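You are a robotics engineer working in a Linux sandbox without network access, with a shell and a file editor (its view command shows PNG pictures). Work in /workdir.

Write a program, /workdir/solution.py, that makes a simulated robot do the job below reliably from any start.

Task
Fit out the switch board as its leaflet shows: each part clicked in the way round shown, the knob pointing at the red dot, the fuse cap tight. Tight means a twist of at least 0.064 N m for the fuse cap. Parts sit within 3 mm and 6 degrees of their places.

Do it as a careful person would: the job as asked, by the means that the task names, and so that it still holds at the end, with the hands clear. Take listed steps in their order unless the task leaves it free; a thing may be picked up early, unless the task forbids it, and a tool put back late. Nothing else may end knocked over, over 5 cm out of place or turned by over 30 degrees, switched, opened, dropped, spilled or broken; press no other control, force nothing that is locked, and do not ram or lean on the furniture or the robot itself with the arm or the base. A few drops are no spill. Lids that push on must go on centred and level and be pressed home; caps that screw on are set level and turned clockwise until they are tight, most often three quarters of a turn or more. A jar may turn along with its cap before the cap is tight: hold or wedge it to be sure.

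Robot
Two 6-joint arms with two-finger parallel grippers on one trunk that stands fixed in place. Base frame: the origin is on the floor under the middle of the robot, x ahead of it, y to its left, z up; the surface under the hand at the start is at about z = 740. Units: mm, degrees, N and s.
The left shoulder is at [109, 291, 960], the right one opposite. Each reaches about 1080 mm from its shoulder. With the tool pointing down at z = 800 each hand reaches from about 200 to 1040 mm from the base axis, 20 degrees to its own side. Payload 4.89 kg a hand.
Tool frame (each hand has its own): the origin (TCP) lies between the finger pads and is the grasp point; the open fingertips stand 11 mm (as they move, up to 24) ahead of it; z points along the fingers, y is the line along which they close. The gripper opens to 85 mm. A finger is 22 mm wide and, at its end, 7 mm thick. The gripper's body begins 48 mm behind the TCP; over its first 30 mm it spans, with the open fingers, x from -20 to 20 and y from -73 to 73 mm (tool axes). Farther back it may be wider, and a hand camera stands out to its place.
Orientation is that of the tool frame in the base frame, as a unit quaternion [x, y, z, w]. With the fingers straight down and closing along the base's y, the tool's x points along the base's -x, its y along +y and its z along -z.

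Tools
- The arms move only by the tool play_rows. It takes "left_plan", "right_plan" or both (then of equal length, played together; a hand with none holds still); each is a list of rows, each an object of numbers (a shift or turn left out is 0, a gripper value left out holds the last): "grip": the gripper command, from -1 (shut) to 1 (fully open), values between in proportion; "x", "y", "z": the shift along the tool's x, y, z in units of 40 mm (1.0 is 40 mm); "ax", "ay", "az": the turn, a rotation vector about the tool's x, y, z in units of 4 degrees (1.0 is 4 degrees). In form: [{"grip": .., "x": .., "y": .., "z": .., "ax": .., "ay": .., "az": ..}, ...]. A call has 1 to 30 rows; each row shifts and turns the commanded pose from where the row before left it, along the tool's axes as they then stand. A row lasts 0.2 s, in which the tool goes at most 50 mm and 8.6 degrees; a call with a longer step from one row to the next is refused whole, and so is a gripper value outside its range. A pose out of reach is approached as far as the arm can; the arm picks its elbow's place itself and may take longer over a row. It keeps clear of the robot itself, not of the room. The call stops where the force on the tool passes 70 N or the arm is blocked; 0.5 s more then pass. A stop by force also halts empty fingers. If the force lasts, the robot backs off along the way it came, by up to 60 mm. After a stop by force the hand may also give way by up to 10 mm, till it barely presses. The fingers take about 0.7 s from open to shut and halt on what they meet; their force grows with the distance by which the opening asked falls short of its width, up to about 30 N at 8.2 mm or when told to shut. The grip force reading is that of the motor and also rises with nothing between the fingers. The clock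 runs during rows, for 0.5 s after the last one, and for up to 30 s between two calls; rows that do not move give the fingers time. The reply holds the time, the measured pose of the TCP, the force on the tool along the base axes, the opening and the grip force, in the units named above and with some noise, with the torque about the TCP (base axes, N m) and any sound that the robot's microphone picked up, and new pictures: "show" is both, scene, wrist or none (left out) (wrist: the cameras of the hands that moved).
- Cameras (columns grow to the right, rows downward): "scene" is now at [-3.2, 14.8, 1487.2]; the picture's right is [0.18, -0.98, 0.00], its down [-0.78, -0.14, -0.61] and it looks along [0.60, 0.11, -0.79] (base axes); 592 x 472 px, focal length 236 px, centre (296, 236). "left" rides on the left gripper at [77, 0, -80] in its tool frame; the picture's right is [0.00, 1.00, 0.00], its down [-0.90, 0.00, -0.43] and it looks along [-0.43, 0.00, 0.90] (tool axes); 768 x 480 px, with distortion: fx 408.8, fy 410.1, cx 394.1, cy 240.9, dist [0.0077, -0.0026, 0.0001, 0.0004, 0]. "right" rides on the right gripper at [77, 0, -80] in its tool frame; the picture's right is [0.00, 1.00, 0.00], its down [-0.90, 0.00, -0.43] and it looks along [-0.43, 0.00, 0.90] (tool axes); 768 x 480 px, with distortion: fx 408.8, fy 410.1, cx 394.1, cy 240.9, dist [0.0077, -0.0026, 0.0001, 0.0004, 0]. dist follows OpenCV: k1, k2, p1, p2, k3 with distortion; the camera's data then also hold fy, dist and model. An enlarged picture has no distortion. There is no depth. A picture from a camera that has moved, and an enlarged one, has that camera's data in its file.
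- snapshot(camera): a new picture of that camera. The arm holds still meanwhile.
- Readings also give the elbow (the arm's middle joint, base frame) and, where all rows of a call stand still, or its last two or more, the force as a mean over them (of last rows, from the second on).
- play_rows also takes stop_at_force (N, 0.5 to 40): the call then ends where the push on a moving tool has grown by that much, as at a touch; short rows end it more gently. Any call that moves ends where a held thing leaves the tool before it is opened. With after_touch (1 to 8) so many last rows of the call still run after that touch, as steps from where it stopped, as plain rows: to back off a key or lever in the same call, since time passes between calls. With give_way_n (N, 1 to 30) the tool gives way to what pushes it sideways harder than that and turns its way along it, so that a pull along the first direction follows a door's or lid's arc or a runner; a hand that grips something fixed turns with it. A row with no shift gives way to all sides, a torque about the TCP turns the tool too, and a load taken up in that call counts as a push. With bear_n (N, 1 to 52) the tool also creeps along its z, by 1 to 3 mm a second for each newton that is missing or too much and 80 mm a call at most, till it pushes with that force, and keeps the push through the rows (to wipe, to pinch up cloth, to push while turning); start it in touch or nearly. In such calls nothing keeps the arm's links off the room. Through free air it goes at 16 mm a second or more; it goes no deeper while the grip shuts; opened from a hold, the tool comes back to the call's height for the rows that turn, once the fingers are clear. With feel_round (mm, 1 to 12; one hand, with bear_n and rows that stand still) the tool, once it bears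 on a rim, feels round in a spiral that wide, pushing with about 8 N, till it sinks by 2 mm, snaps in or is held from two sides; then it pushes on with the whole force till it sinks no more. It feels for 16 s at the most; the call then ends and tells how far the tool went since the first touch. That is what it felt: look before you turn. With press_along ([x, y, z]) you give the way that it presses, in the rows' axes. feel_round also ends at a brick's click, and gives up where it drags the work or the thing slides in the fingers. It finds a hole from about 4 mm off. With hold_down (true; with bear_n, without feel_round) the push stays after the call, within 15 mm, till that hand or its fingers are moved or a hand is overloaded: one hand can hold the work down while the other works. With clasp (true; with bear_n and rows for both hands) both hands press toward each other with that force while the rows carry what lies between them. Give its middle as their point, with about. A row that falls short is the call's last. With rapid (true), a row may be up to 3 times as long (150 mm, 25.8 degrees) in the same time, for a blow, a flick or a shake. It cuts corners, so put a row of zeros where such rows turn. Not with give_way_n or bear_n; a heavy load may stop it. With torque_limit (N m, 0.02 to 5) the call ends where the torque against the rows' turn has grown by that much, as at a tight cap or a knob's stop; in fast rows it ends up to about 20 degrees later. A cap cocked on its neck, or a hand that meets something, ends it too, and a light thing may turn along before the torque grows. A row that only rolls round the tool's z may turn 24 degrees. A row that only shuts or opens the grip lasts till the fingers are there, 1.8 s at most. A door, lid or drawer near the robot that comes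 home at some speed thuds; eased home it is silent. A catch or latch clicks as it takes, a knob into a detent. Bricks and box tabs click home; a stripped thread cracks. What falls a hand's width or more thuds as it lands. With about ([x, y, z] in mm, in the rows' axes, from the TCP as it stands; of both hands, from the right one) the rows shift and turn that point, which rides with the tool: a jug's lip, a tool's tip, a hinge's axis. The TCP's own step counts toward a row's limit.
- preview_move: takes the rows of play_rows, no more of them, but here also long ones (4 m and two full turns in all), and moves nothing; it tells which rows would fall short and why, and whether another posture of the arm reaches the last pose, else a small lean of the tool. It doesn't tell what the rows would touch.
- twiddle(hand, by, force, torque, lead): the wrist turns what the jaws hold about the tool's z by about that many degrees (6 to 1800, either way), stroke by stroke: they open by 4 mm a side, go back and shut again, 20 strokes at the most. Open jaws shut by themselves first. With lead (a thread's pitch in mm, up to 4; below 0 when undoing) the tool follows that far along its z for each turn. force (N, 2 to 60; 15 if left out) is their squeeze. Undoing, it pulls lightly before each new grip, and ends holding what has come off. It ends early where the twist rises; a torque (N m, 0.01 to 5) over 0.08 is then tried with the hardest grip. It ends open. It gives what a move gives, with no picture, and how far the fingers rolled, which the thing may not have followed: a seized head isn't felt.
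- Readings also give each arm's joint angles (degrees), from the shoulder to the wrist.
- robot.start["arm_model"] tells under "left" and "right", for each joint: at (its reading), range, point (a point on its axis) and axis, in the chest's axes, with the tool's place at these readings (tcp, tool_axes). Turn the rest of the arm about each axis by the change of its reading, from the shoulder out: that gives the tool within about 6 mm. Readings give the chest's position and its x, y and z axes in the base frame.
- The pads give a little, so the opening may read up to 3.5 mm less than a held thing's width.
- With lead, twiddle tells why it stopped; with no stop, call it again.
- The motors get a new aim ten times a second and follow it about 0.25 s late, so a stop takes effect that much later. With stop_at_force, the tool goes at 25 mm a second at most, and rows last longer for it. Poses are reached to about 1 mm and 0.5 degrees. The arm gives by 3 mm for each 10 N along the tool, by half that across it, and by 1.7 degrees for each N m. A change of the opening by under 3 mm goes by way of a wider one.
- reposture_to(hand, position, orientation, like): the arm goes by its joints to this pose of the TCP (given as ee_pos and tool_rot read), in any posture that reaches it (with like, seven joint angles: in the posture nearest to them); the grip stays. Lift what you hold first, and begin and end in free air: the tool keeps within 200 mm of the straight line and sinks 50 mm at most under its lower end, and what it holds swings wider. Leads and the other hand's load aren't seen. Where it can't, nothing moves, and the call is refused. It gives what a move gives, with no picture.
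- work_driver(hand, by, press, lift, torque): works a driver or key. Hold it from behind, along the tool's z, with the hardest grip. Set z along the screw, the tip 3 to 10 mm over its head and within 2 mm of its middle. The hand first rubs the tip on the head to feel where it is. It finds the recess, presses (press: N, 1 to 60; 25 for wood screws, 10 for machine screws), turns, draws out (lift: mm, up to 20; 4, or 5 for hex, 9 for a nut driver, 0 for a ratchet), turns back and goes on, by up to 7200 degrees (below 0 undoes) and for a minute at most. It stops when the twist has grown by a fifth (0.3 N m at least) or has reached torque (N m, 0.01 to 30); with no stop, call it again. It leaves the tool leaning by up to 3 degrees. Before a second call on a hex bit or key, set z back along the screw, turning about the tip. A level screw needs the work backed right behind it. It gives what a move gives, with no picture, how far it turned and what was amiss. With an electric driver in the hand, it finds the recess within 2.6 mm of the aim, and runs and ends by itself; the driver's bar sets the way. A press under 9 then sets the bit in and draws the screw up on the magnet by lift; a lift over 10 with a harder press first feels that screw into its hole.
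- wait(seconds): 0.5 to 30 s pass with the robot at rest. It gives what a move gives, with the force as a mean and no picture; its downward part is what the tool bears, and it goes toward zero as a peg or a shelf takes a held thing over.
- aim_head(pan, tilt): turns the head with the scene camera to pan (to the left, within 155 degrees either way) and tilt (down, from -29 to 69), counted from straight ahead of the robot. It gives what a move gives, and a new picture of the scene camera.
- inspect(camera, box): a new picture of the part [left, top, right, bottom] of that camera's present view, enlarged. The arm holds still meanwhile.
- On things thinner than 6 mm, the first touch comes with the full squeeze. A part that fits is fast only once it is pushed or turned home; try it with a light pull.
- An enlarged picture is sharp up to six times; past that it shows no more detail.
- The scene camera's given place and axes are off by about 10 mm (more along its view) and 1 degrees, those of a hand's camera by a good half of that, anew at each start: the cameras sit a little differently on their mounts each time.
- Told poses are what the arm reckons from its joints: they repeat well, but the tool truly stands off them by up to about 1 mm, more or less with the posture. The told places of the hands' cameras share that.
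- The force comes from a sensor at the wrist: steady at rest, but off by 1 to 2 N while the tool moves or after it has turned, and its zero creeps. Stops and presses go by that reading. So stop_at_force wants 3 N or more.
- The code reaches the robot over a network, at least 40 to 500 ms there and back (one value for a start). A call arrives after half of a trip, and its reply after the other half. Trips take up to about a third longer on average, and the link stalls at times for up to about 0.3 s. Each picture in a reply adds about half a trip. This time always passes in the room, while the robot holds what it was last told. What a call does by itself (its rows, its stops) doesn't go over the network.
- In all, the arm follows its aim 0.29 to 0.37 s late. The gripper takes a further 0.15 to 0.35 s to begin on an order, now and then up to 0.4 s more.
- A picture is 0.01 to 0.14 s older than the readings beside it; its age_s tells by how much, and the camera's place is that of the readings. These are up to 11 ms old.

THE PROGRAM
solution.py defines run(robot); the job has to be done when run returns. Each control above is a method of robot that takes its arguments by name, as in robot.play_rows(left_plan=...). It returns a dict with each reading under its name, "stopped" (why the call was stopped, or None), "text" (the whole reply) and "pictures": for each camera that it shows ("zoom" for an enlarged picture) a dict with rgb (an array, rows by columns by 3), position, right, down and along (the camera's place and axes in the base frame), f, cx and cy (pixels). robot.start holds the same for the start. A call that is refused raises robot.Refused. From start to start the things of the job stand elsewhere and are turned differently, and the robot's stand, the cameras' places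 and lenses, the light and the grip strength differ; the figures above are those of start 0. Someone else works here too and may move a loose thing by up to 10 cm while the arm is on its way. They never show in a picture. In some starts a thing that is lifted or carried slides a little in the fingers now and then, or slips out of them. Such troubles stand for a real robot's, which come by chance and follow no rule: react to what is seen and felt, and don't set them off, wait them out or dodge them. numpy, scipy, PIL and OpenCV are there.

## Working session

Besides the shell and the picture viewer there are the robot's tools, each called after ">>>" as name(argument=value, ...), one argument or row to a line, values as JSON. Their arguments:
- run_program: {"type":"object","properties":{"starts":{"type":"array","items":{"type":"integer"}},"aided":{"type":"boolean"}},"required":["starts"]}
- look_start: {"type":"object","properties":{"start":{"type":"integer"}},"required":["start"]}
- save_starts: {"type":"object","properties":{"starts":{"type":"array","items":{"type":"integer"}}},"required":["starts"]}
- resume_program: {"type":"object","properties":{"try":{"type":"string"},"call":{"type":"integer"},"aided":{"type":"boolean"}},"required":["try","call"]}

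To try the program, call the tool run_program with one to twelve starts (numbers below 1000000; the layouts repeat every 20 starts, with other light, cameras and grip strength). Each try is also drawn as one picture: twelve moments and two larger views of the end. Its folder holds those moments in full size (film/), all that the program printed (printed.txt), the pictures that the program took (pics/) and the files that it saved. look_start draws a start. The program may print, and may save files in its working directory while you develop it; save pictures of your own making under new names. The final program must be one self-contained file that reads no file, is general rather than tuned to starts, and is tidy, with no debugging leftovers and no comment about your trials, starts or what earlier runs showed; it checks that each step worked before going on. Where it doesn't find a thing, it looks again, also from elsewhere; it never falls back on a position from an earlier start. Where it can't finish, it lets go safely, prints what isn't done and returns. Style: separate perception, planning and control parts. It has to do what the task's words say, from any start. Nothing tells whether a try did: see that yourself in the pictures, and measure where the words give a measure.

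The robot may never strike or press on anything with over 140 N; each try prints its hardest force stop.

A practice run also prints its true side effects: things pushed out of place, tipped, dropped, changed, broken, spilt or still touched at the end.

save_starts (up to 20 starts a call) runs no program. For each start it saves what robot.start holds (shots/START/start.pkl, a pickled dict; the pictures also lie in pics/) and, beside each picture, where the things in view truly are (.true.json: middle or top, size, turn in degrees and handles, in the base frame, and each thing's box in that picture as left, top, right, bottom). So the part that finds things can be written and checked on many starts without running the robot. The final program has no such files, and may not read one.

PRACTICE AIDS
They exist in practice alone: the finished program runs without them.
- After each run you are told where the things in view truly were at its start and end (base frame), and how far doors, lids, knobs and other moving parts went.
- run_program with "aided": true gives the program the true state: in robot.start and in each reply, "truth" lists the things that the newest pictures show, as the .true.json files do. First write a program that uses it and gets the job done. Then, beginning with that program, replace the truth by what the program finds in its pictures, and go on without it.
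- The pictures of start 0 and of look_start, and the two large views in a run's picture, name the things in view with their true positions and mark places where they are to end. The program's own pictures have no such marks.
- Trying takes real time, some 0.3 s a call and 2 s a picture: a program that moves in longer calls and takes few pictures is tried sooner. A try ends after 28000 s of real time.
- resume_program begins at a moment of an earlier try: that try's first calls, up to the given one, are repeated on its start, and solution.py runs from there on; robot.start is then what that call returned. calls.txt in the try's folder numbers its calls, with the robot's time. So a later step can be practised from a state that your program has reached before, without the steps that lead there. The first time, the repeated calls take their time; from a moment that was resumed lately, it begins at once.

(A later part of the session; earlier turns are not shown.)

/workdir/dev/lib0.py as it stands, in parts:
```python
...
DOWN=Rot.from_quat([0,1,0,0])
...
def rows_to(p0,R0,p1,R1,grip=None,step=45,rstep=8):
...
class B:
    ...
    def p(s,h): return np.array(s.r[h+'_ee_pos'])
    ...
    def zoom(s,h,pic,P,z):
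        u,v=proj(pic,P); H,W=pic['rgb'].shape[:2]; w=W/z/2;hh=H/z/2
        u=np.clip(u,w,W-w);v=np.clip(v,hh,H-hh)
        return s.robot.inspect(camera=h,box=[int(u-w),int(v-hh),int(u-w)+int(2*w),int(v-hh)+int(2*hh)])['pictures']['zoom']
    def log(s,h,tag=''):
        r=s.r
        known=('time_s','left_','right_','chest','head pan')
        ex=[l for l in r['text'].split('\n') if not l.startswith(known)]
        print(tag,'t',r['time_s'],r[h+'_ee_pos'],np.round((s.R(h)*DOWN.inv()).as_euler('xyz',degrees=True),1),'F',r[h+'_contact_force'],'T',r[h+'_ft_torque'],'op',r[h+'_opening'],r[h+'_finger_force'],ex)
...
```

View /workdir/dev/m.png

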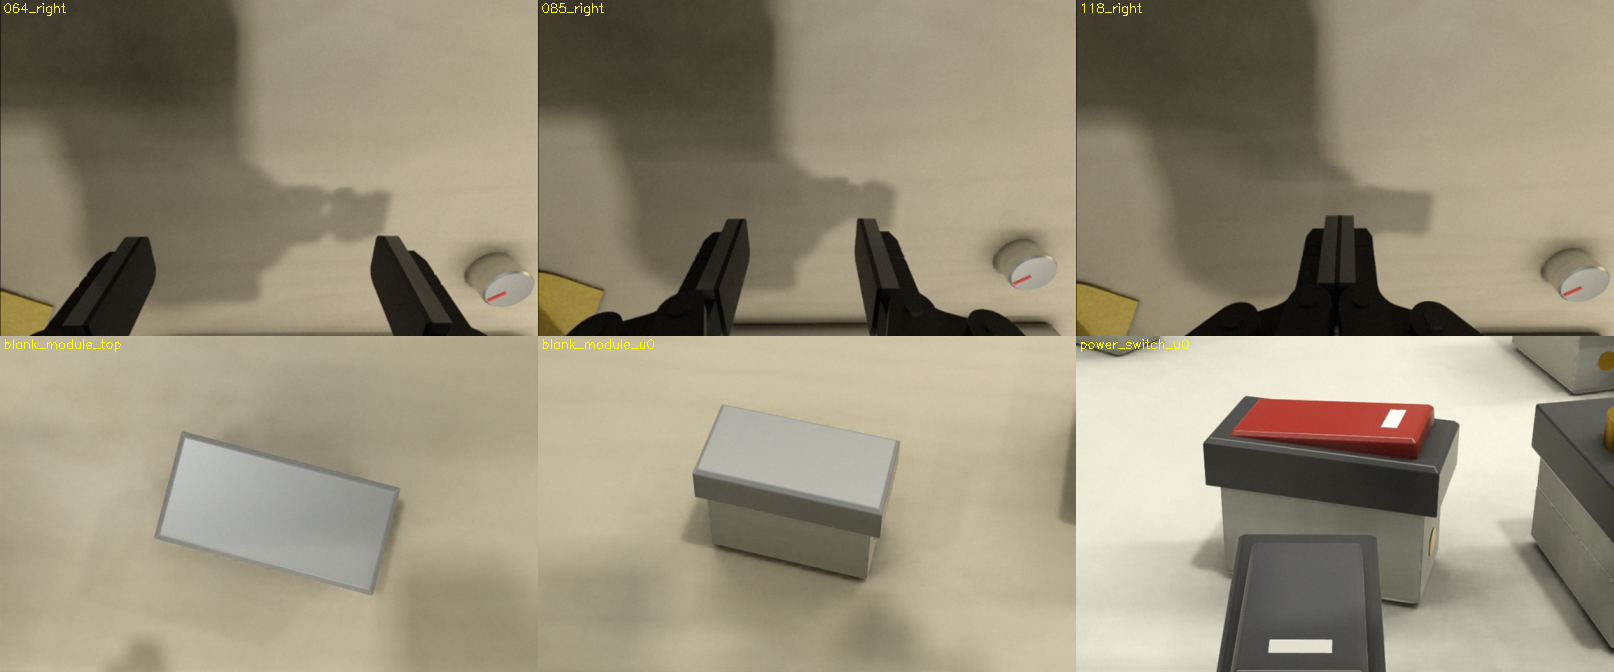

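```bash
cd /workdir; cat dev/lib0.py - > solution.py <<'E'
def RR(yaw,pitch): return Rot.from_euler('z',yaw,degrees=True)*Rot.from_euler('y',pitch,degrees=True)*DOWN
def full(b,h): return b.robot.inspect(camera=h,box=[0,0,768,480])['pictures']['zoom']
def rows_n(p0,R0,p1,R1,n):
    rv=(R0.inv()*R1).as_rotvec(); rows=[];R=R0
    for i in range(n):
        d=R.inv().apply((p1-p0)/n)/40; a=np.degrees(rv)/n/4
        rows.append({k:float(v) for k,v in dict(x=d[0],y=d[1],z=d[2],ax=a[0],ay=a[1],az=a[2]).items()}); R=R*Rot.from_rotvec(rv/n)
    return rows+[{}]
def both(b,T):
    n=max(len(rows_to(b.p(h),b.R(h),*T[h])) for h in T)
    b.r=b.robot.play_rows(**{h+'_plan':rows_n(b.p(h),b.R(h),np.array(T[h][0],float),T[h][1],n) for h in T})
    if 'out of reach' in b.r['text'] or b.r['stopped']: b.log('left')
def at(cam,R): return (np.array(cam)-R.apply([77,0,-80]),R)
def run(robot):
    b=B(robot)
    P=[t for t in robot.start['truth'] if 'panel' in t['name']][0]
    top=np.array([P['centre'][0],P['centre'][1],797])
    D={'survey':[],'cal':[],'truth':list(robot.start['truth'])}
    for x,y,pitch in ((760,110,0),(720,0,17),(610,160,17),(500,-20,17),(390,90,17)):
        both(b,{'left':at([x,y+280,1150],RR(0,pitch)),'right':at([x,y-280,1150],RR(0,pitch))})
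        for h in ('left','right'):
            r=robot.inspect(camera=h,box=[0,0,768,480]); D['survey'].append((h,r['pictures']['zoom'])); D['truth']+=r['truth']
    park={'left':([450,520,1000],DOWN),'right':([450,-480,1000],DOWN)}
    for h,o in (('right','left'),('left','right')):
        for yaw,pitch,dist in ((-70,22,215),(0,-15,230),(70,22,215)):
            R=RR(yaw,pitch); both(b,{h:at(top-R.apply([-.55,0,.835])*dist,R),o:park[o]})
            D['cal'].append((h,full(b,h)))
    both(b,park)
    pic=robot.aim_head(pan=2,tilt=40)['pictures']['scene']; D['scene']=pic
    L=[t for t in D['truth'] if 'leaflet' in t['name']]
    c=L[0]['centre'] if L else [P['centre'][0]+280,P['centre'][1],873]
    D['leaf']=b.zoom('scene',pic,[c[0]-45,c[1],860],6)
    pickle.dump(D,open('data.pkl','wb'))
E
```

```text
(no output)
```

>>> run_program(
  starts=[20,21,22,23,24,25,26,27,28,29],
  aided=true,
)

```text
start 20: the program ran to its end; ended at 40 s after 30 calls; force stops 0; side effects: none; picture: runs/006_start20/film.png
truly, at the start (base frame, mm): mounting panel middle [549.0, 69.0, 768.0], turned 174.0 degrees; white fuse middle [533.0, -225.0, 760.0], turned -90.0 degrees; light switch middle [569.0, 417.0, 762.0], turned -11.0 degrees; light switch middle [540.0, 313.0, 762.0], turned -90.0 degrees; light switch middle [735.0, 386.0, 762.0], turned 146.0 degrees; light switch middle [710.0, 238.0, 762.0], turned 107.0 degrees; fan regulator middle [425.0, 458.0, 760.0], turned 179.0 degrees; fuse holder middle [593.0, 253.0, 763.0], turned -78.0 degrees; indicator lamp middle [402.0, 224.0, 757.0], turned 73.0 degrees; power switch middle [600.0, 309.0, 762.0], turned -15.0 degrees; socket module middle [717.0, 489.0, 756.0], turned -84.0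 degrees; blank module middle [383.0, 313.0, 756.0], turned 165.0 degrees; fuse cap middle [530.0, -336.0, 753.0], turned -171.0 degrees; face plate middle [706.0, -277.0, 760.0], turned -84.0 degrees; regulator knob middle [428.0, -148.0, 747.0], turned -143.0 degrees; white parts tray middle [628.0, 340.0, 747.0], turned -90.0 degrees
truly, at the end (base frame, mm): mounting panel middle [549.0, 69.0, 768.0], turned 174.0 degrees; white fuse middle [533.0, -225.0, 760.0], turned -90.0 degrees; light switch middle [569.0, 417.0, 762.0], turned -11.0 degrees; light switch middle [540.0, 313.0, 762.0], turned -90.0 degrees; light switch middle [735.0, 386.0, 762.0], turned 146.0 degrees; light switch middle [710.0, 238.0, 762.0], turned 107.0 degrees; fan regulator middle [425.0, 458.0, 760.0], turned 179.0 degrees; fuse holder middle [593.0, 253.0, 763.0], turned -78.0 degrees; indicator lamp middle [402.0, 224.0, 757.0], turned 73.0 degrees; power switch middle [600.0, 309.0, 762.0], turned -15.0 degrees; socket module middle [717.0, 489.0, 756.0], turned -84.0 degrees; blank module middle [383.0, 313.0, 756.0], turned 165.0 degrees; fuse cap middle [530.0, -336.0, 753.0], turned -171.0 degrees; face plate middle [706.0, -277.0, 760.0], turned -84.0 degrees; regulator knob middle [428.0, -148.0, 747.0], turned -143.0 degrees; yellow cloth middle [568.0, -502.0, 759.0], its own corners [[665.0, -576.0, 741.0], [621.0, -481.0, 741.0], [455.0, -411.0, 741.0], [594.0, -498.0, 787.0]], 27% lying open

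start 21: the program ran to its end; ended at 42 s after 30 calls; force stops 0; side effects: none; picture: runs/006_start21/film.png
truly, at the start (base frame, mm): mounting panel middle [677.0, 6.0, 768.0], turned -93.0 degrees; white fuse middle [583.0, -275.0, 760.0], turned -90.0 degrees; light switch middle [395.0, 264.0, 758.0], turned -169.0 degrees; light switch middle [590.0, 263.0, 762.0], turned -90.0 degrees; light switch middle [674.0, 317.0, 762.0], turned -90.0 degrees; light switch middle [661.0, 217.0, 762.0], turned -19.0 degrees; fan regulator middle [791.0, 377.0, 764.0], turned -7.0 degrees; fuse holder middle [509.0, 139.0, 759.0], turned -76.0 degrees; indicator lamp middle [612.0, 445.0, 757.0], turned -98.0 degrees; power switch middle [739.0, 302.0, 762.0], turned 100.0 degrees; socket module middle [584.0, 349.0, 760.0], turned 71.0 degrees; blank module middle [461.0, 268.0, 756.0], turned 67.0 degrees; fuse cap middle [564.0, -310.0, 753.0], turned -166.0 degrees; face plate middle [718.0, -275.0, 760.0], turned -90.0 degrees; regulator knob middle [446.0, -124.0, 747.0], turned 41.0 degrees; white parts tray middle [678.0, -275.0, 749.0], turned -90.0 degrees
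truly, at the end (base frame, mm): mounting panel middle [677.0, 6.0, 768.0], turned -93.0 degrees; white fuse middle [583.0, -275.0, 760.0], turned -90.0 degrees; light switch middle [395.0, 264.0, 758.0], turned -169.0 degrees; light switch middle [590.0, 263.0, 762.0], turned -90.0 degrees; light switch middle [674.0, 317.0, 762.0], turned -90.0 degrees; light switch middle [661.0, 217.0, 762.0], turned -19.0 degrees; fan regulator middle [791.0, 377.0, 764.0], turned -7.0 degrees; fuse holder middle [509.0, 139.0, 759.0], turned -76.0 degrees; indicator lamp middle [612.0, 445.0, 757.0], turned -98.0 degrees; power switch middle [739.0, 302.0, 762.0], turned 100.0 degrees; socket module middle [584.0, 349.0, 760.0], turned 71.0 degrees; blank module middle [461.0, 268.0, 756.0], turned 67.0 degrees; fuse cap middle [564.0, -310.0, 753.0], turned -166.0 degrees; face plate middle [718.0, -275.0, 760.0], turned -90.0 degrees; regulator knob middle [446.0, -124.0, 747.0], turned 41.0 degrees; green duster middle [598.0, 554.0, 753.0], its own corners [[552.0, 494.0, 746.0], [565.0, 502.0, 753.0], [539.0, 519.0, 747.0], [595.0, 487.0, 753.0]], 29% lying open

start 22: the program ran to its end; ended at 40 s after 30 calls; force stops 0; side effects: none; picture: runs/006_start22/film.png
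truly, at the start (base frame, mm): mounting panel middle [629.0, 22.0, 768.0], turned -178.0 degrees; white fuse middle [520.0, -230.0, 760.0], turned -91.0 degrees; light switch middle [421.0, 457.0, 758.0], turned -70.0 degrees; light switch middle [557.0, 311.0, 762.0], turned -90.0 degrees; light switch middle [647.0, 366.0, 762.0], turned -20.0 degrees; light switch middle [624.0, 260.0, 762.0], turned -90.0 degrees; fan regulator middle [516.0, 494.0, 760.0], turned -70.0 degrees; fuse holder middle [359.0, 233.0, 759.0], turned 102.0 degrees; indicator lamp middle [641.0, 527.0, 757.0], turned -82.0 degrees; power switch middle [624.0, 313.0, 762.0], turned -90.0 degrees; socket module middle [707.0, 177.0, 756.0], turned 19.0 degrees; blank module middle [558.0, 176.0, 756.0], turned -65.0 degrees; fuse cap middle [501.0, -268.0, 753.0], turned 158.0 degrees; face plate middle [697.0, -295.0, 760.0], turned 2.0 degrees; regulator knob middle [505.0, -135.0, 751.0], turned -17.0 degrees; white parts tray middle [615.0, -232.0, 749.0], turned -91.0 degrees
truly, at the end (base frame, mm): mounting panel middle [629.0, 22.0, 768.0], turned -178.0 degrees; white fuse middle [520.0, -230.0, 760.0], turned -91.0 degrees; light switch middle [421.0, 457.0, 758.0], turned -70.0 degrees; light switch middle [557.0, 311.0, 762.0], turned -90.0 degrees; light switch middle [647.0, 366.0, 762.0], turned -20.0 degrees; light switch middle [624.0, 260.0, 762.0], turned -90.0 degrees; fan regulator middle [516.0, 494.0, 760.0], turned -70.0 degrees; fuse holder middle [359.0, 233.0, 759.0], turned 102.0 degrees; indicator lamp middle [641.0, 527.0, 757.0], turned -82.0 degrees; power switch middle [624.0, 313.0, 762.0], turned -90.0 degrees; socket module middle [707.0, 177.0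, 756.0], turned 19.0 degrees; blank module middle [558.0, 176.0, 756.0], turned -65.0 degrees; fuse cap middle [501.0, -268.0, 753.0], turned 158.0 degrees; face plate middle [697.0, -295.0, 760.0], turned 2.0 degrees; regulator knob middle [505.0, -135.0, 751.0], turned -17.0 degrees; yellow cloth middle [568.0, -502.0, 759.0], its own corners [[665.0, -576.0, 741.0], [621.0, -481.0, 741.0], [455.0, -411.0, 741.0], [594.0, -498.0, 787.0]], 27% lying open

start 23: the program ran to its end; ended at 38 s after 30 calls; force stops 0; side effects: none; picture: runs/006_start23/film.png
truly, at the start (base frame, mm): mounting panel middle [705.0, 11.0, 768.0], turned -90.0 degrees; white fuse middle [579.0, -285.0, 760.0], turned -84.0 degrees; light switch middle [654.0, 447.0, 758.0], turned 135.0 degrees; light switch middle [571.0, 260.0, 762.0], turned -76.0 degrees; light switch middle [674.0, 317.0, 762.0], turned -90.0 degrees; light switch middle [668.0, 193.0, 762.0], turned -112.0 degrees; fan regulator middle [918.0, 296.0, 760.0], turned -49.0 degrees; fuse holder middle [574.0, 325.0, 763.0], turned -173.0 degrees; indicator lamp middle [411.0, 366.0, 757.0], turned -163.0 degrees; power switch middle [684.0, 243.0, 762.0], turned 114.0 degrees; socket module middle [551.0, -38.0, 756.0], turned 74.0 degrees; blank module middle [511.0, 269.0, 756.0], turned -4.0 degrees; fuse cap middle [552.0, -340.0, 753.0], turned 53.0 degrees; face plate middle [743.0, -327.0, 760.0], turned 160.0 degrees; regulator knob middle [483.0, -237.0, 747.0], turned -54.0 degrees; white parts tray middle [678.0, 290.0, 747.0], turned -90.0 degrees
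truly, at the end (base frame, mm): mounting panel middle [705.0, 11.0, 768.0], turned -90.0 degrees; white fuse middle [579.0, -285.0, 760.0], turned -84.0 degrees; light switch middle [654.0, 447.0, 758.0], turned 135.0 degrees; light switch middle [571.0, 260.0, 762.0], turned -76.0 degrees; light switch middle [674.0, 317.0, 762.0], turned -90.0 degrees; light switch middle [668.0, 193.0, 762.0], turned -112.0 degrees; fan regulator middle [918.0, 296.0, 760.0], turned -49.0 degrees; fuse holder middle [574.0, 325.0, 763.0], turned -173.0 degrees; indicator lamp middle [411.0, 366.0, 757.0], turned -163.0 degrees; power switch middle [684.0, 243.0, 762.0], turned 114.0 degrees; socket module middle [551.0, -38.0, 756.0], turned 74.0 degrees; blank module middle [511.0, 269.0, 756.0], turned -4.0 degrees; fuse cap middle [552.0, -340.0, 753.0], turned 53.0 degrees; face plate middle [743.0, -327.0, 760.0], turned 160.0 degrees; regulator knob middle [483.0, -237.0, 747.0], turned -54.0 degrees; green duster middle [598.0, 554.0, 753.0], its own corners [[552.0, 494.0, 746.0], [565.0, 502.0, 753.0], [539.0, 519.0, 747.0], [595.0, 487.0, 753.0]], 29% lying open

start 24: the program ran to its end; ended at 40 s after 30 calls; force stops 0; side effects: none; picture: runs/006_start24/film.png
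truly, at the start (base frame, mm): mounting panel middle [764.0, -45.0, 768.0], turned -85.0 degrees; white fuse middle [633.0, -325.0, 760.0], turned -90.0 degrees; light switch middle [604.0, 314.0, 762.0], turned -5.0 degrees; light switch middle [530.0, 221.0, 758.0], turned -82.0 degrees; light switch middle [724.0, 267.0, 762.0], turned -90.0 degrees; light switch middle [705.0, 159.0, 762.0], turned -108.0 degrees; fan regulator middle [526.0, 124.0, 760.0], turned 79.0 degrees; fuse holder middle [820.0, 150.0, 763.0], turned 112.0 degrees; indicator lamp middle [919.0, 215.0, 757.0], turned 51.0 degrees; power switch middle [748.0, 222.0, 762.0], turned -78.0 degrees; socket module middle [591.0, 55.0, 756.0], turned -76.0 degrees; blank module middle [637.0, 202.0, 760.0], turned 74.0 degrees; fuse cap middle [544.0, -430.0, 749.0], turned -92.0 degrees; face plate middle [768.0, -325.0, 760.0], turned -90.0 degrees; regulator knob middle [539.0, -186.0, 747.0], turned -100.0 degrees; white parts tray middle [728.0, -325.0, 749.0], turned -90.0 degrees
truly, at the end (base frame, mm): mounting panel middle [764.0, -45.0, 768.0], turned -85.0 degrees; light switch middle [604.0, 314.0, 762.0], turned -5.0 degrees; light switch middle [530.0, 221.0, 758.0], turned -82.0 degrees; light switch middle [724.0, 267.0, 762.0], turned -90.0 degrees; light switch middle [705.0, 159.0, 762.0], turned -108.0 degrees; fan regulator middle [526.0, 124.0, 760.0], turned 79.0 degrees; fuse holder middle [820.0, 150.0, 763.0], turned 112.0 degrees; indicator lamp middle [919.0, 215.0, 757.0], turned 51.0 degrees; power switch middle [748.0, 222.0, 762.0], turned -78.0 degrees; socket module middle [591.0, 55.0, 756.0], turned -76.0 degrees; blank module middle [637.0, 202.0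, 760.0], turned 74.0 degrees; fuse cap middle [544.0, -430.0, 749.0], turned -92.0 degrees; face plate middle [768.0, -325.0, 760.0], turned -90.0 degrees; regulator knob middle [539.0, -186.0, 747.0], turned -100.0 degrees; green duster middle [648.0, 504.0, 753.0], its own corners [[602.0, 444.0, 746.0], [615.0, 452.0, 753.0], [589.0, 469.0, 747.0], [645.0, 437.0, 753.0]], 29% lying open; yellow cloth middle [669.0, -601.0, 759.0], its own corners [[765.0, -675.0, 741.0], [721.0, -581.0, 741.0], [555.0, -510.0, 741.0], [694.0, -597.0, 787.0]], 27% lying open
 t 27.5 [755.2, -26.9, 910.3] [  0.8  21.  -67.5] F [1.9, 0.7, -1.4] T [0.04, 0.27, 0.14] op 85.3 0.0 ['left hand out of reach, approached as far as the arm can: row 15 (row 15: joint 3 at its end (1 is at the shoulder); short by 20.0 mm and 2.0 degrees)', "left joints allow a turn about the tool's z of: [130.0, -210.0]", "right joints allow a turn about the tool's z of: [200.0, -140.0]"]

start 25: the program ran to its end; ended at 42 s after 30 calls; force stops 0; side effects: none; picture: runs/006_start25/film.png
truly, at the start (base frame, mm): mounting panel middle [694.0, 26.0, 768.0], turned -179.0 degrees; white fuse middle [583.0, -275.0, 760.0], turned -90.0 degrees; light switch middle [606.0, 358.0, 762.0], turned 107.0 degrees; light switch middle [590.0, 263.0, 762.0], turned -90.0 degrees; light switch middle [670.0, 281.0, 762.0], turned 98.0 degrees; light switch middle [713.0, 201.0, 762.0], turned 47.0 degrees; fan regulator middle [899.0, 289.0, 760.0], turned 16.0 degrees; fuse holder middle [457.0, 354.0, 759.0], turned 157.0 degrees; indicator lamp middle [522.0, 471.0, 757.0], turned -163.0 degrees; power switch middle [784.0, 263.0, 762.0], turned 145.0 degrees; socket module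 middle [481.0, 174.0, 756.0], turned -68.0 degrees; blank module middle [687.0, 343.0, 760.0], turned 25.0 degrees; fuse cap middle [477.0, -282.0, 749.0], turned 24.0 degrees; face plate middle [716.0, -301.0, 760.0], turned -111.0 degrees; regulator knob middle [541.0, -118.0, 747.0], turned -5.0 degrees; white parts tray middle [678.0, 290.0, 747.0], turned -90.0 degrees
truly, at the end (base frame, mm): mounting panel middle [694.0, 26.0, 768.0], turned -179.0 degrees; white fuse middle [583.0, -275.0, 760.0], turned -90.0 degrees; light switch middle [606.0, 358.0, 762.0], turned 107.0 degrees; light switch middle [590.0, 263.0, 762.0], turned -90.0 degrees; light switch middle [670.0, 281.0, 762.0], turned 98.0 degrees; light switch middle [713.0, 201.0, 762.0], turned 47.0 degrees; fan regulator middle [899.0, 289.0, 760.0], turned 16.0 degrees; fuse holder middle [457.0, 354.0, 759.0], turned 157.0 degrees; indicator lamp middle [522.0, 471.0, 757.0], turned -163.0 degrees; power switch middle [784.0, 263.0, 762.0], turned 145.0 degrees; socket module middle [481.0, 174.0, 756.0], turned -68.0 degrees; blank module middle [687.0, 343.0, 760.0], turned 25.0 degrees; fuse cap middle [477.0, -282.0, 749.0], turned 24.0 degrees; face plate middle [716.0, -301.0, 760.0], turned -111.0 degrees; regulator knob middle [541.0, -118.0, 747.0], turned -5.0 degrees; green duster middle [598.0, 554.0, 753.0], its own corners [[552.0, 494.0, 746.0], [565.0, 502.0, 753.0], [539.0, 519.0, 747.0], [595.0, 487.0, 753.0]], 29% lying open

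start 26: the program ran to its end; ended at 45 s after 30 calls; force stops 0; side effects: none; picture: runs/006_start26/film.png
truly, at the start (base frame, mm): mounting panel middle [640.0, 63.0, 768.0], turned -88.0 degrees; white fuse middle [530.0, -215.0, 760.0], turned -96.0 degrees; light switch middle [518.0, 424.0, 762.0], turned -177.0 degrees; light switch middle [540.0, 313.0, 762.0], turned -90.0 degrees; light switch middle [624.0, 367.0, 762.0], turned -90.0 degrees; light switch middle [624.0, 260.0, 762.0], turned -90.0 degrees; fan regulator middle [710.0, 385.0, 764.0], turned -90.0 degrees; fuse holder middle [635.0, 413.0, 763.0], turned -106.0 degrees; indicator lamp middle [432.0, 255.0, 757.0], turned -40.0 degrees; power switch middle [624.0, 313.0, 762.0], turned -90.0 degrees; socket module middle [710.0, 295.0, 760.0], turned -90.0 degrees; blank module middle [660.0, 519.0, 756.0], turned 50.0 degrees; fuse cap middle [494.0, -318.0, 753.0], turned 82.0 degrees; face plate middle [644.0, -197.0, 757.0], turned -98.0 degrees; regulator knob middle [515.0, -136.0, 751.0], turned 27.0 degrees; white parts tray middle [625.0, -225.0, 749.0], turned -96.0 degrees
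truly, at the end (base frame, mm): mounting panel middle [640.0, 63.0, 768.0], turned -88.0 degrees; white fuse middle [530.0, -215.0, 760.0], turned -96.0 degrees; light switch middle [518.0, 424.0, 762.0], turned -177.0 degrees; light switch middle [540.0, 313.0, 762.0], turned -90.0 degrees; light switch middle [624.0, 367.0, 762.0], turned -90.0 degrees; light switch middle [624.0, 260.0, 762.0], turned -90.0 degrees; fan regulator middle [710.0, 385.0, 764.0], turned -90.0 degrees; fuse holder middle [635.0, 413.0, 763.0], turned -106.0 degrees; indicator lamp middle [432.0, 255.0, 757.0], turned -40.0 degrees; power switch middle [624.0, 313.0, 762.0], turned -90.0 degrees; socket module middle [710.0, 295.0, 760.0], turned -90.0 degrees; blank module middle [660.0, 519.0, 756.0], turned 50.0 degrees; fuse cap middle [494.0, -318.0, 753.0], turned 82.0 degrees; face plate middle [644.0, -197.0, 757.0], turned -98.0 degrees; regulator knob middle [515.0, -136.0, 751.0], turned 27.0 degrees; yellow cloth middle [568.0, -502.0, 759.0], its own corners [[665.0, -576.0, 741.0], [621.0, -481.0, 741.0], [455.0, -411.0, 741.0], [594.0, -498.0, 787.0]], 27% lying open

start 27: the program ran to its end; ended at 39 s after 30 calls; force stops 0; side effects: none; picture: runs/006_start27/film.png
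truly, at the start (base frame, mm): mounting panel middle [724.0, 70.0, 768.0], turned -92.0 degrees; white fuse middle [633.0, -225.0, 760.0], turned -90.0 degrees; light switch middle [695.0, 385.0, 762.0], turned 4.0 degrees; light switch middle [618.0, 327.0, 762.0], turned 102.0 degrees; light switch middle [805.0, 352.0, 762.0], turned 66.0 degrees; light switch middle [724.0, 260.0, 762.0], turned -90.0 degrees; fan regulator middle [532.0, 165.0, 760.0], turned 53.0 degrees; fuse holder middle [464.0, 311.0, 759.0], turned -15.0 degrees; indicator lamp middle [803.0, 534.0, 757.0], turned 34.0 degrees; power switch middle [711.0, 306.0, 762.0], turned 126.0 degrees; socket module middle [841.0, 264.0, 760.0], turned 90.0 degrees; blank module middle [780.0, 419.0, 760.0], turned -126.0 degrees; fuse cap middle [545.0, -318.0, 749.0], turned -56.0 degrees; face plate middle [802.0, -281.0, 760.0], turned -24.0 degrees; regulator knob middle [527.0, -115.0, 747.0], turned -42.0 degrees; white parts tray middle [728.0, 340.0, 747.0], turned -90.0 degrees
truly, at the end (base frame, mm): mounting panel middle [724.0, 70.0, 768.0], turned -92.0 degrees; white fuse middle [633.0, -225.0, 760.0], turned -90.0 degrees; light switch middle [695.0, 385.0, 762.0], turned 4.0 degrees; light switch middle [618.0, 327.0, 762.0], turned 102.0 degrees; light switch middle [805.0, 352.0, 762.0], turned 66.0 degrees; light switch middle [724.0, 260.0, 762.0], turned -90.0 degrees; fan regulator middle [532.0, 165.0, 760.0], turned 53.0 degrees; fuse holder middle [464.0, 311.0, 759.0], turned -15.0 degrees; indicator lamp middle [803.0, 534.0, 757.0], turned 34.0 degrees; power switch middle [711.0, 306.0, 762.0], turned 126.0 degrees; socket module middle [841.0, 264.0, 760.0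], turned 90.0 degrees; blank module middle [780.0, 419.0, 760.0], turned -126.0 degrees; fuse cap middle [545.0, -318.0, 749.0], turned -56.0 degrees; face plate middle [802.0, -281.0, 760.0], turned -24.0 degrees; regulator knob middle [527.0, -115.0, 747.0], turned -42.0 degrees; yellow cloth middle [668.0, -502.0, 759.0], its own corners [[765.0, -576.0, 741.0], [721.0, -481.0, 741.0], [555.0, -411.0, 741.0], [694.0, -498.0, 787.0]], 27% lying open

start 28: the program ran to its end; ended at 35 s after 30 calls; force stops 0; side effects: none; picture: runs/006_start28/film.png
truly, at the start (base frame, mm): mounting panel middle [732.0, 7.0, 768.0], turned -93.0 degrees; white fuse middle [633.0, -275.0, 760.0], turned -90.0 degrees; light switch middle [640.0, 370.0, 762.0], turned -90.0 degrees; light switch middle [638.0, 281.0, 762.0], turned 25.0 degrees; light switch middle [750.0, 316.0, 762.0], turned -5.0 degrees; light switch middle [783.0, 200.0, 762.0], turned 157.0 degrees; fan regulator middle [656.0, 443.0, 760.0], turned -138.0 degrees; fuse holder middle [995.0, 268.0, 759.0], turned 174.0 degrees; indicator lamp middle [475.0, 151.0, 757.0], turned -92.0 degrees; power switch middle [724.0, 263.0, 762.0], turned -90.0 degrees; socket module middle [525.0, 340.0, 756.0], turned 172.0 degrees; blank module middle [554.0, 166.0, 756.0], turned -33.0 degrees; fuse cap middle [534.0, -366.0, 749.0], turned 126.0 degrees; face plate middle [842.0, -334.0, 760.0], turned -150.0 degrees; regulator knob middle [492.0, -134.0, 747.0], turned 163.0 degrees; green duster middle [648.0, 554.0, 753.0], its own corners [[602.0, 494.0, 746.0], [615.0, 502.0, 753.0], [589.0, 519.0, 747.0], [645.0, 487.0, 753.0]], 29% lying open
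truly, at the end (base frame, mm): mounting panel middle [732.0, 7.0, 768.0], turned -93.0 degrees; white fuse middle [633.0, -275.0, 760.0], turned -90.0 degrees; light switch middle [640.0, 370.0, 762.0], turned -90.0 degrees; light switch middle [638.0, 281.0, 762.0], turned 25.0 degrees; light switch middle [750.0, 316.0, 762.0], turned -5.0 degrees; light switch middle [783.0, 200.0, 762.0], turned 157.0 degrees; fan regulator middle [656.0, 443.0, 760.0], turned -138.0 degrees; fuse holder middle [995.0, 268.0, 759.0], turned 174.0 degrees; indicator lamp middle [475.0, 151.0, 757.0], turned -92.0 degrees; power switch middle [724.0, 263.0, 762.0], turned -90.0 degrees; socket module middle [525.0, 340.0, 756.0], turned 172.0 degrees; blank module middle [554.0, 166.0, 756.0], turned -33.0 degrees; fuse cap middle [534.0, -366.0, 749.0], turned 126.0 degrees; face plate middle [842.0, -334.0, 760.0], turned -150.0 degrees; regulator knob middle [492.0, -134.0, 747.0], turned 163.0 degrees; green duster middle [648.0, 554.0, 753.0], its own corners [[602.0, 494.0, 746.0], [615.0, 502.0, 753.0], [589.0, 519.0, 747.0], [645.0, 487.0, 753.0]], 29% lying open

start 29: the program ran to its end; ended at 37 s after 30 calls; force stops 0; side effects: none; picture: runs/006_start29/film.png
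truly, at the start (base frame, mm): mounting panel middle [634.0, -88.0, 768.0], turned -89.0 degrees; white fuse middle [502.0, -397.0, 760.0], turned -97.0 degrees; light switch middle [362.0, 195.0, 758.0], turned 134.0 degrees; light switch middle [428.0, 139.0, 758.0], turned 29.0 degrees; light switch middle [624.0, 217.0, 762.0], turned -90.0 degrees; light switch middle [600.0, 120.0, 762.0], turned 103.0 degrees; fan regulator middle [710.0, 235.0, 764.0], turned -90.0 degrees; fuse holder middle [427.0, 0.0, 759.0], turned -104.0 degrees; indicator lamp middle [662.0, 149.0, 761.0], turned 12.0 degrees; power switch middle [590.0, 169.0, 762.0], turned 110.0 degrees; socket module middle [860.0, 282.0, 756.0], turned -4.0 degrees; blank module middle [679.0, 386.0, 756.0], turned 41.0 degrees; fuse cap middle [479.0, -492.0, 753.0], turned 173.0 degrees; face plate middle [636.0, -413.0, 760.0], turned -97.0 degrees; regulator knob middle [421.0, -207.0, 747.0], turned 6.0 degrees; white parts tray middle [628.0, 190.0, 747.0], turned -90.0 degrees
truly, at the end (base frame, mm): mounting panel middle [634.0, -88.0, 768.0], turned -89.0 degrees; white fuse middle [502.0, -397.0, 760.0], turned -97.0 degrees; light switch middle [362.0, 195.0, 758.0], turned 134.0 degrees; light switch middle [428.0, 139.0, 758.0], turned 29.0 degrees; light switch middle [624.0, 217.0, 762.0], turned -90.0 degrees; light switch middle [600.0, 120.0, 762.0], turned 103.0 degrees; fan regulator middle [710.0, 235.0, 764.0], turned -90.0 degrees; fuse holder middle [427.0, 0.0, 759.0], turned -104.0 degrees; indicator lamp middle [662.0, 149.0, 761.0], turned 12.0 degrees; power switch middle [590.0, 169.0, 762.0], turned 110.0 degrees; socket module middle [860.0, 282.0, 756.0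], turned -4.0 degrees; blank module middle [679.0, 386.0, 756.0], turned 41.0 degrees; fuse cap middle [479.0, -492.0, 753.0], turned 173.0 degrees; face plate middle [636.0, -413.0, 760.0], turned -97.0 degrees; regulator knob middle [421.0, -207.0, 747.0], turned 6.0 degrees; green duster middle [548.0, 454.0, 753.0], its own corners [[502.0, 394.0, 746.0], [515.0, 402.0, 753.0], [489.0, 419.0, 747.0], [545.0, 387.0, 753.0]], 29% lying open
```

```bash
cd /workdir; ls runs
```

```text
002_start0
003_start0
004_start0
005_start0
006_start20
006_start21
006_start22
006_start23
006_start24
006_start25
006_start26
006_start27
006_start28
006_start29
```

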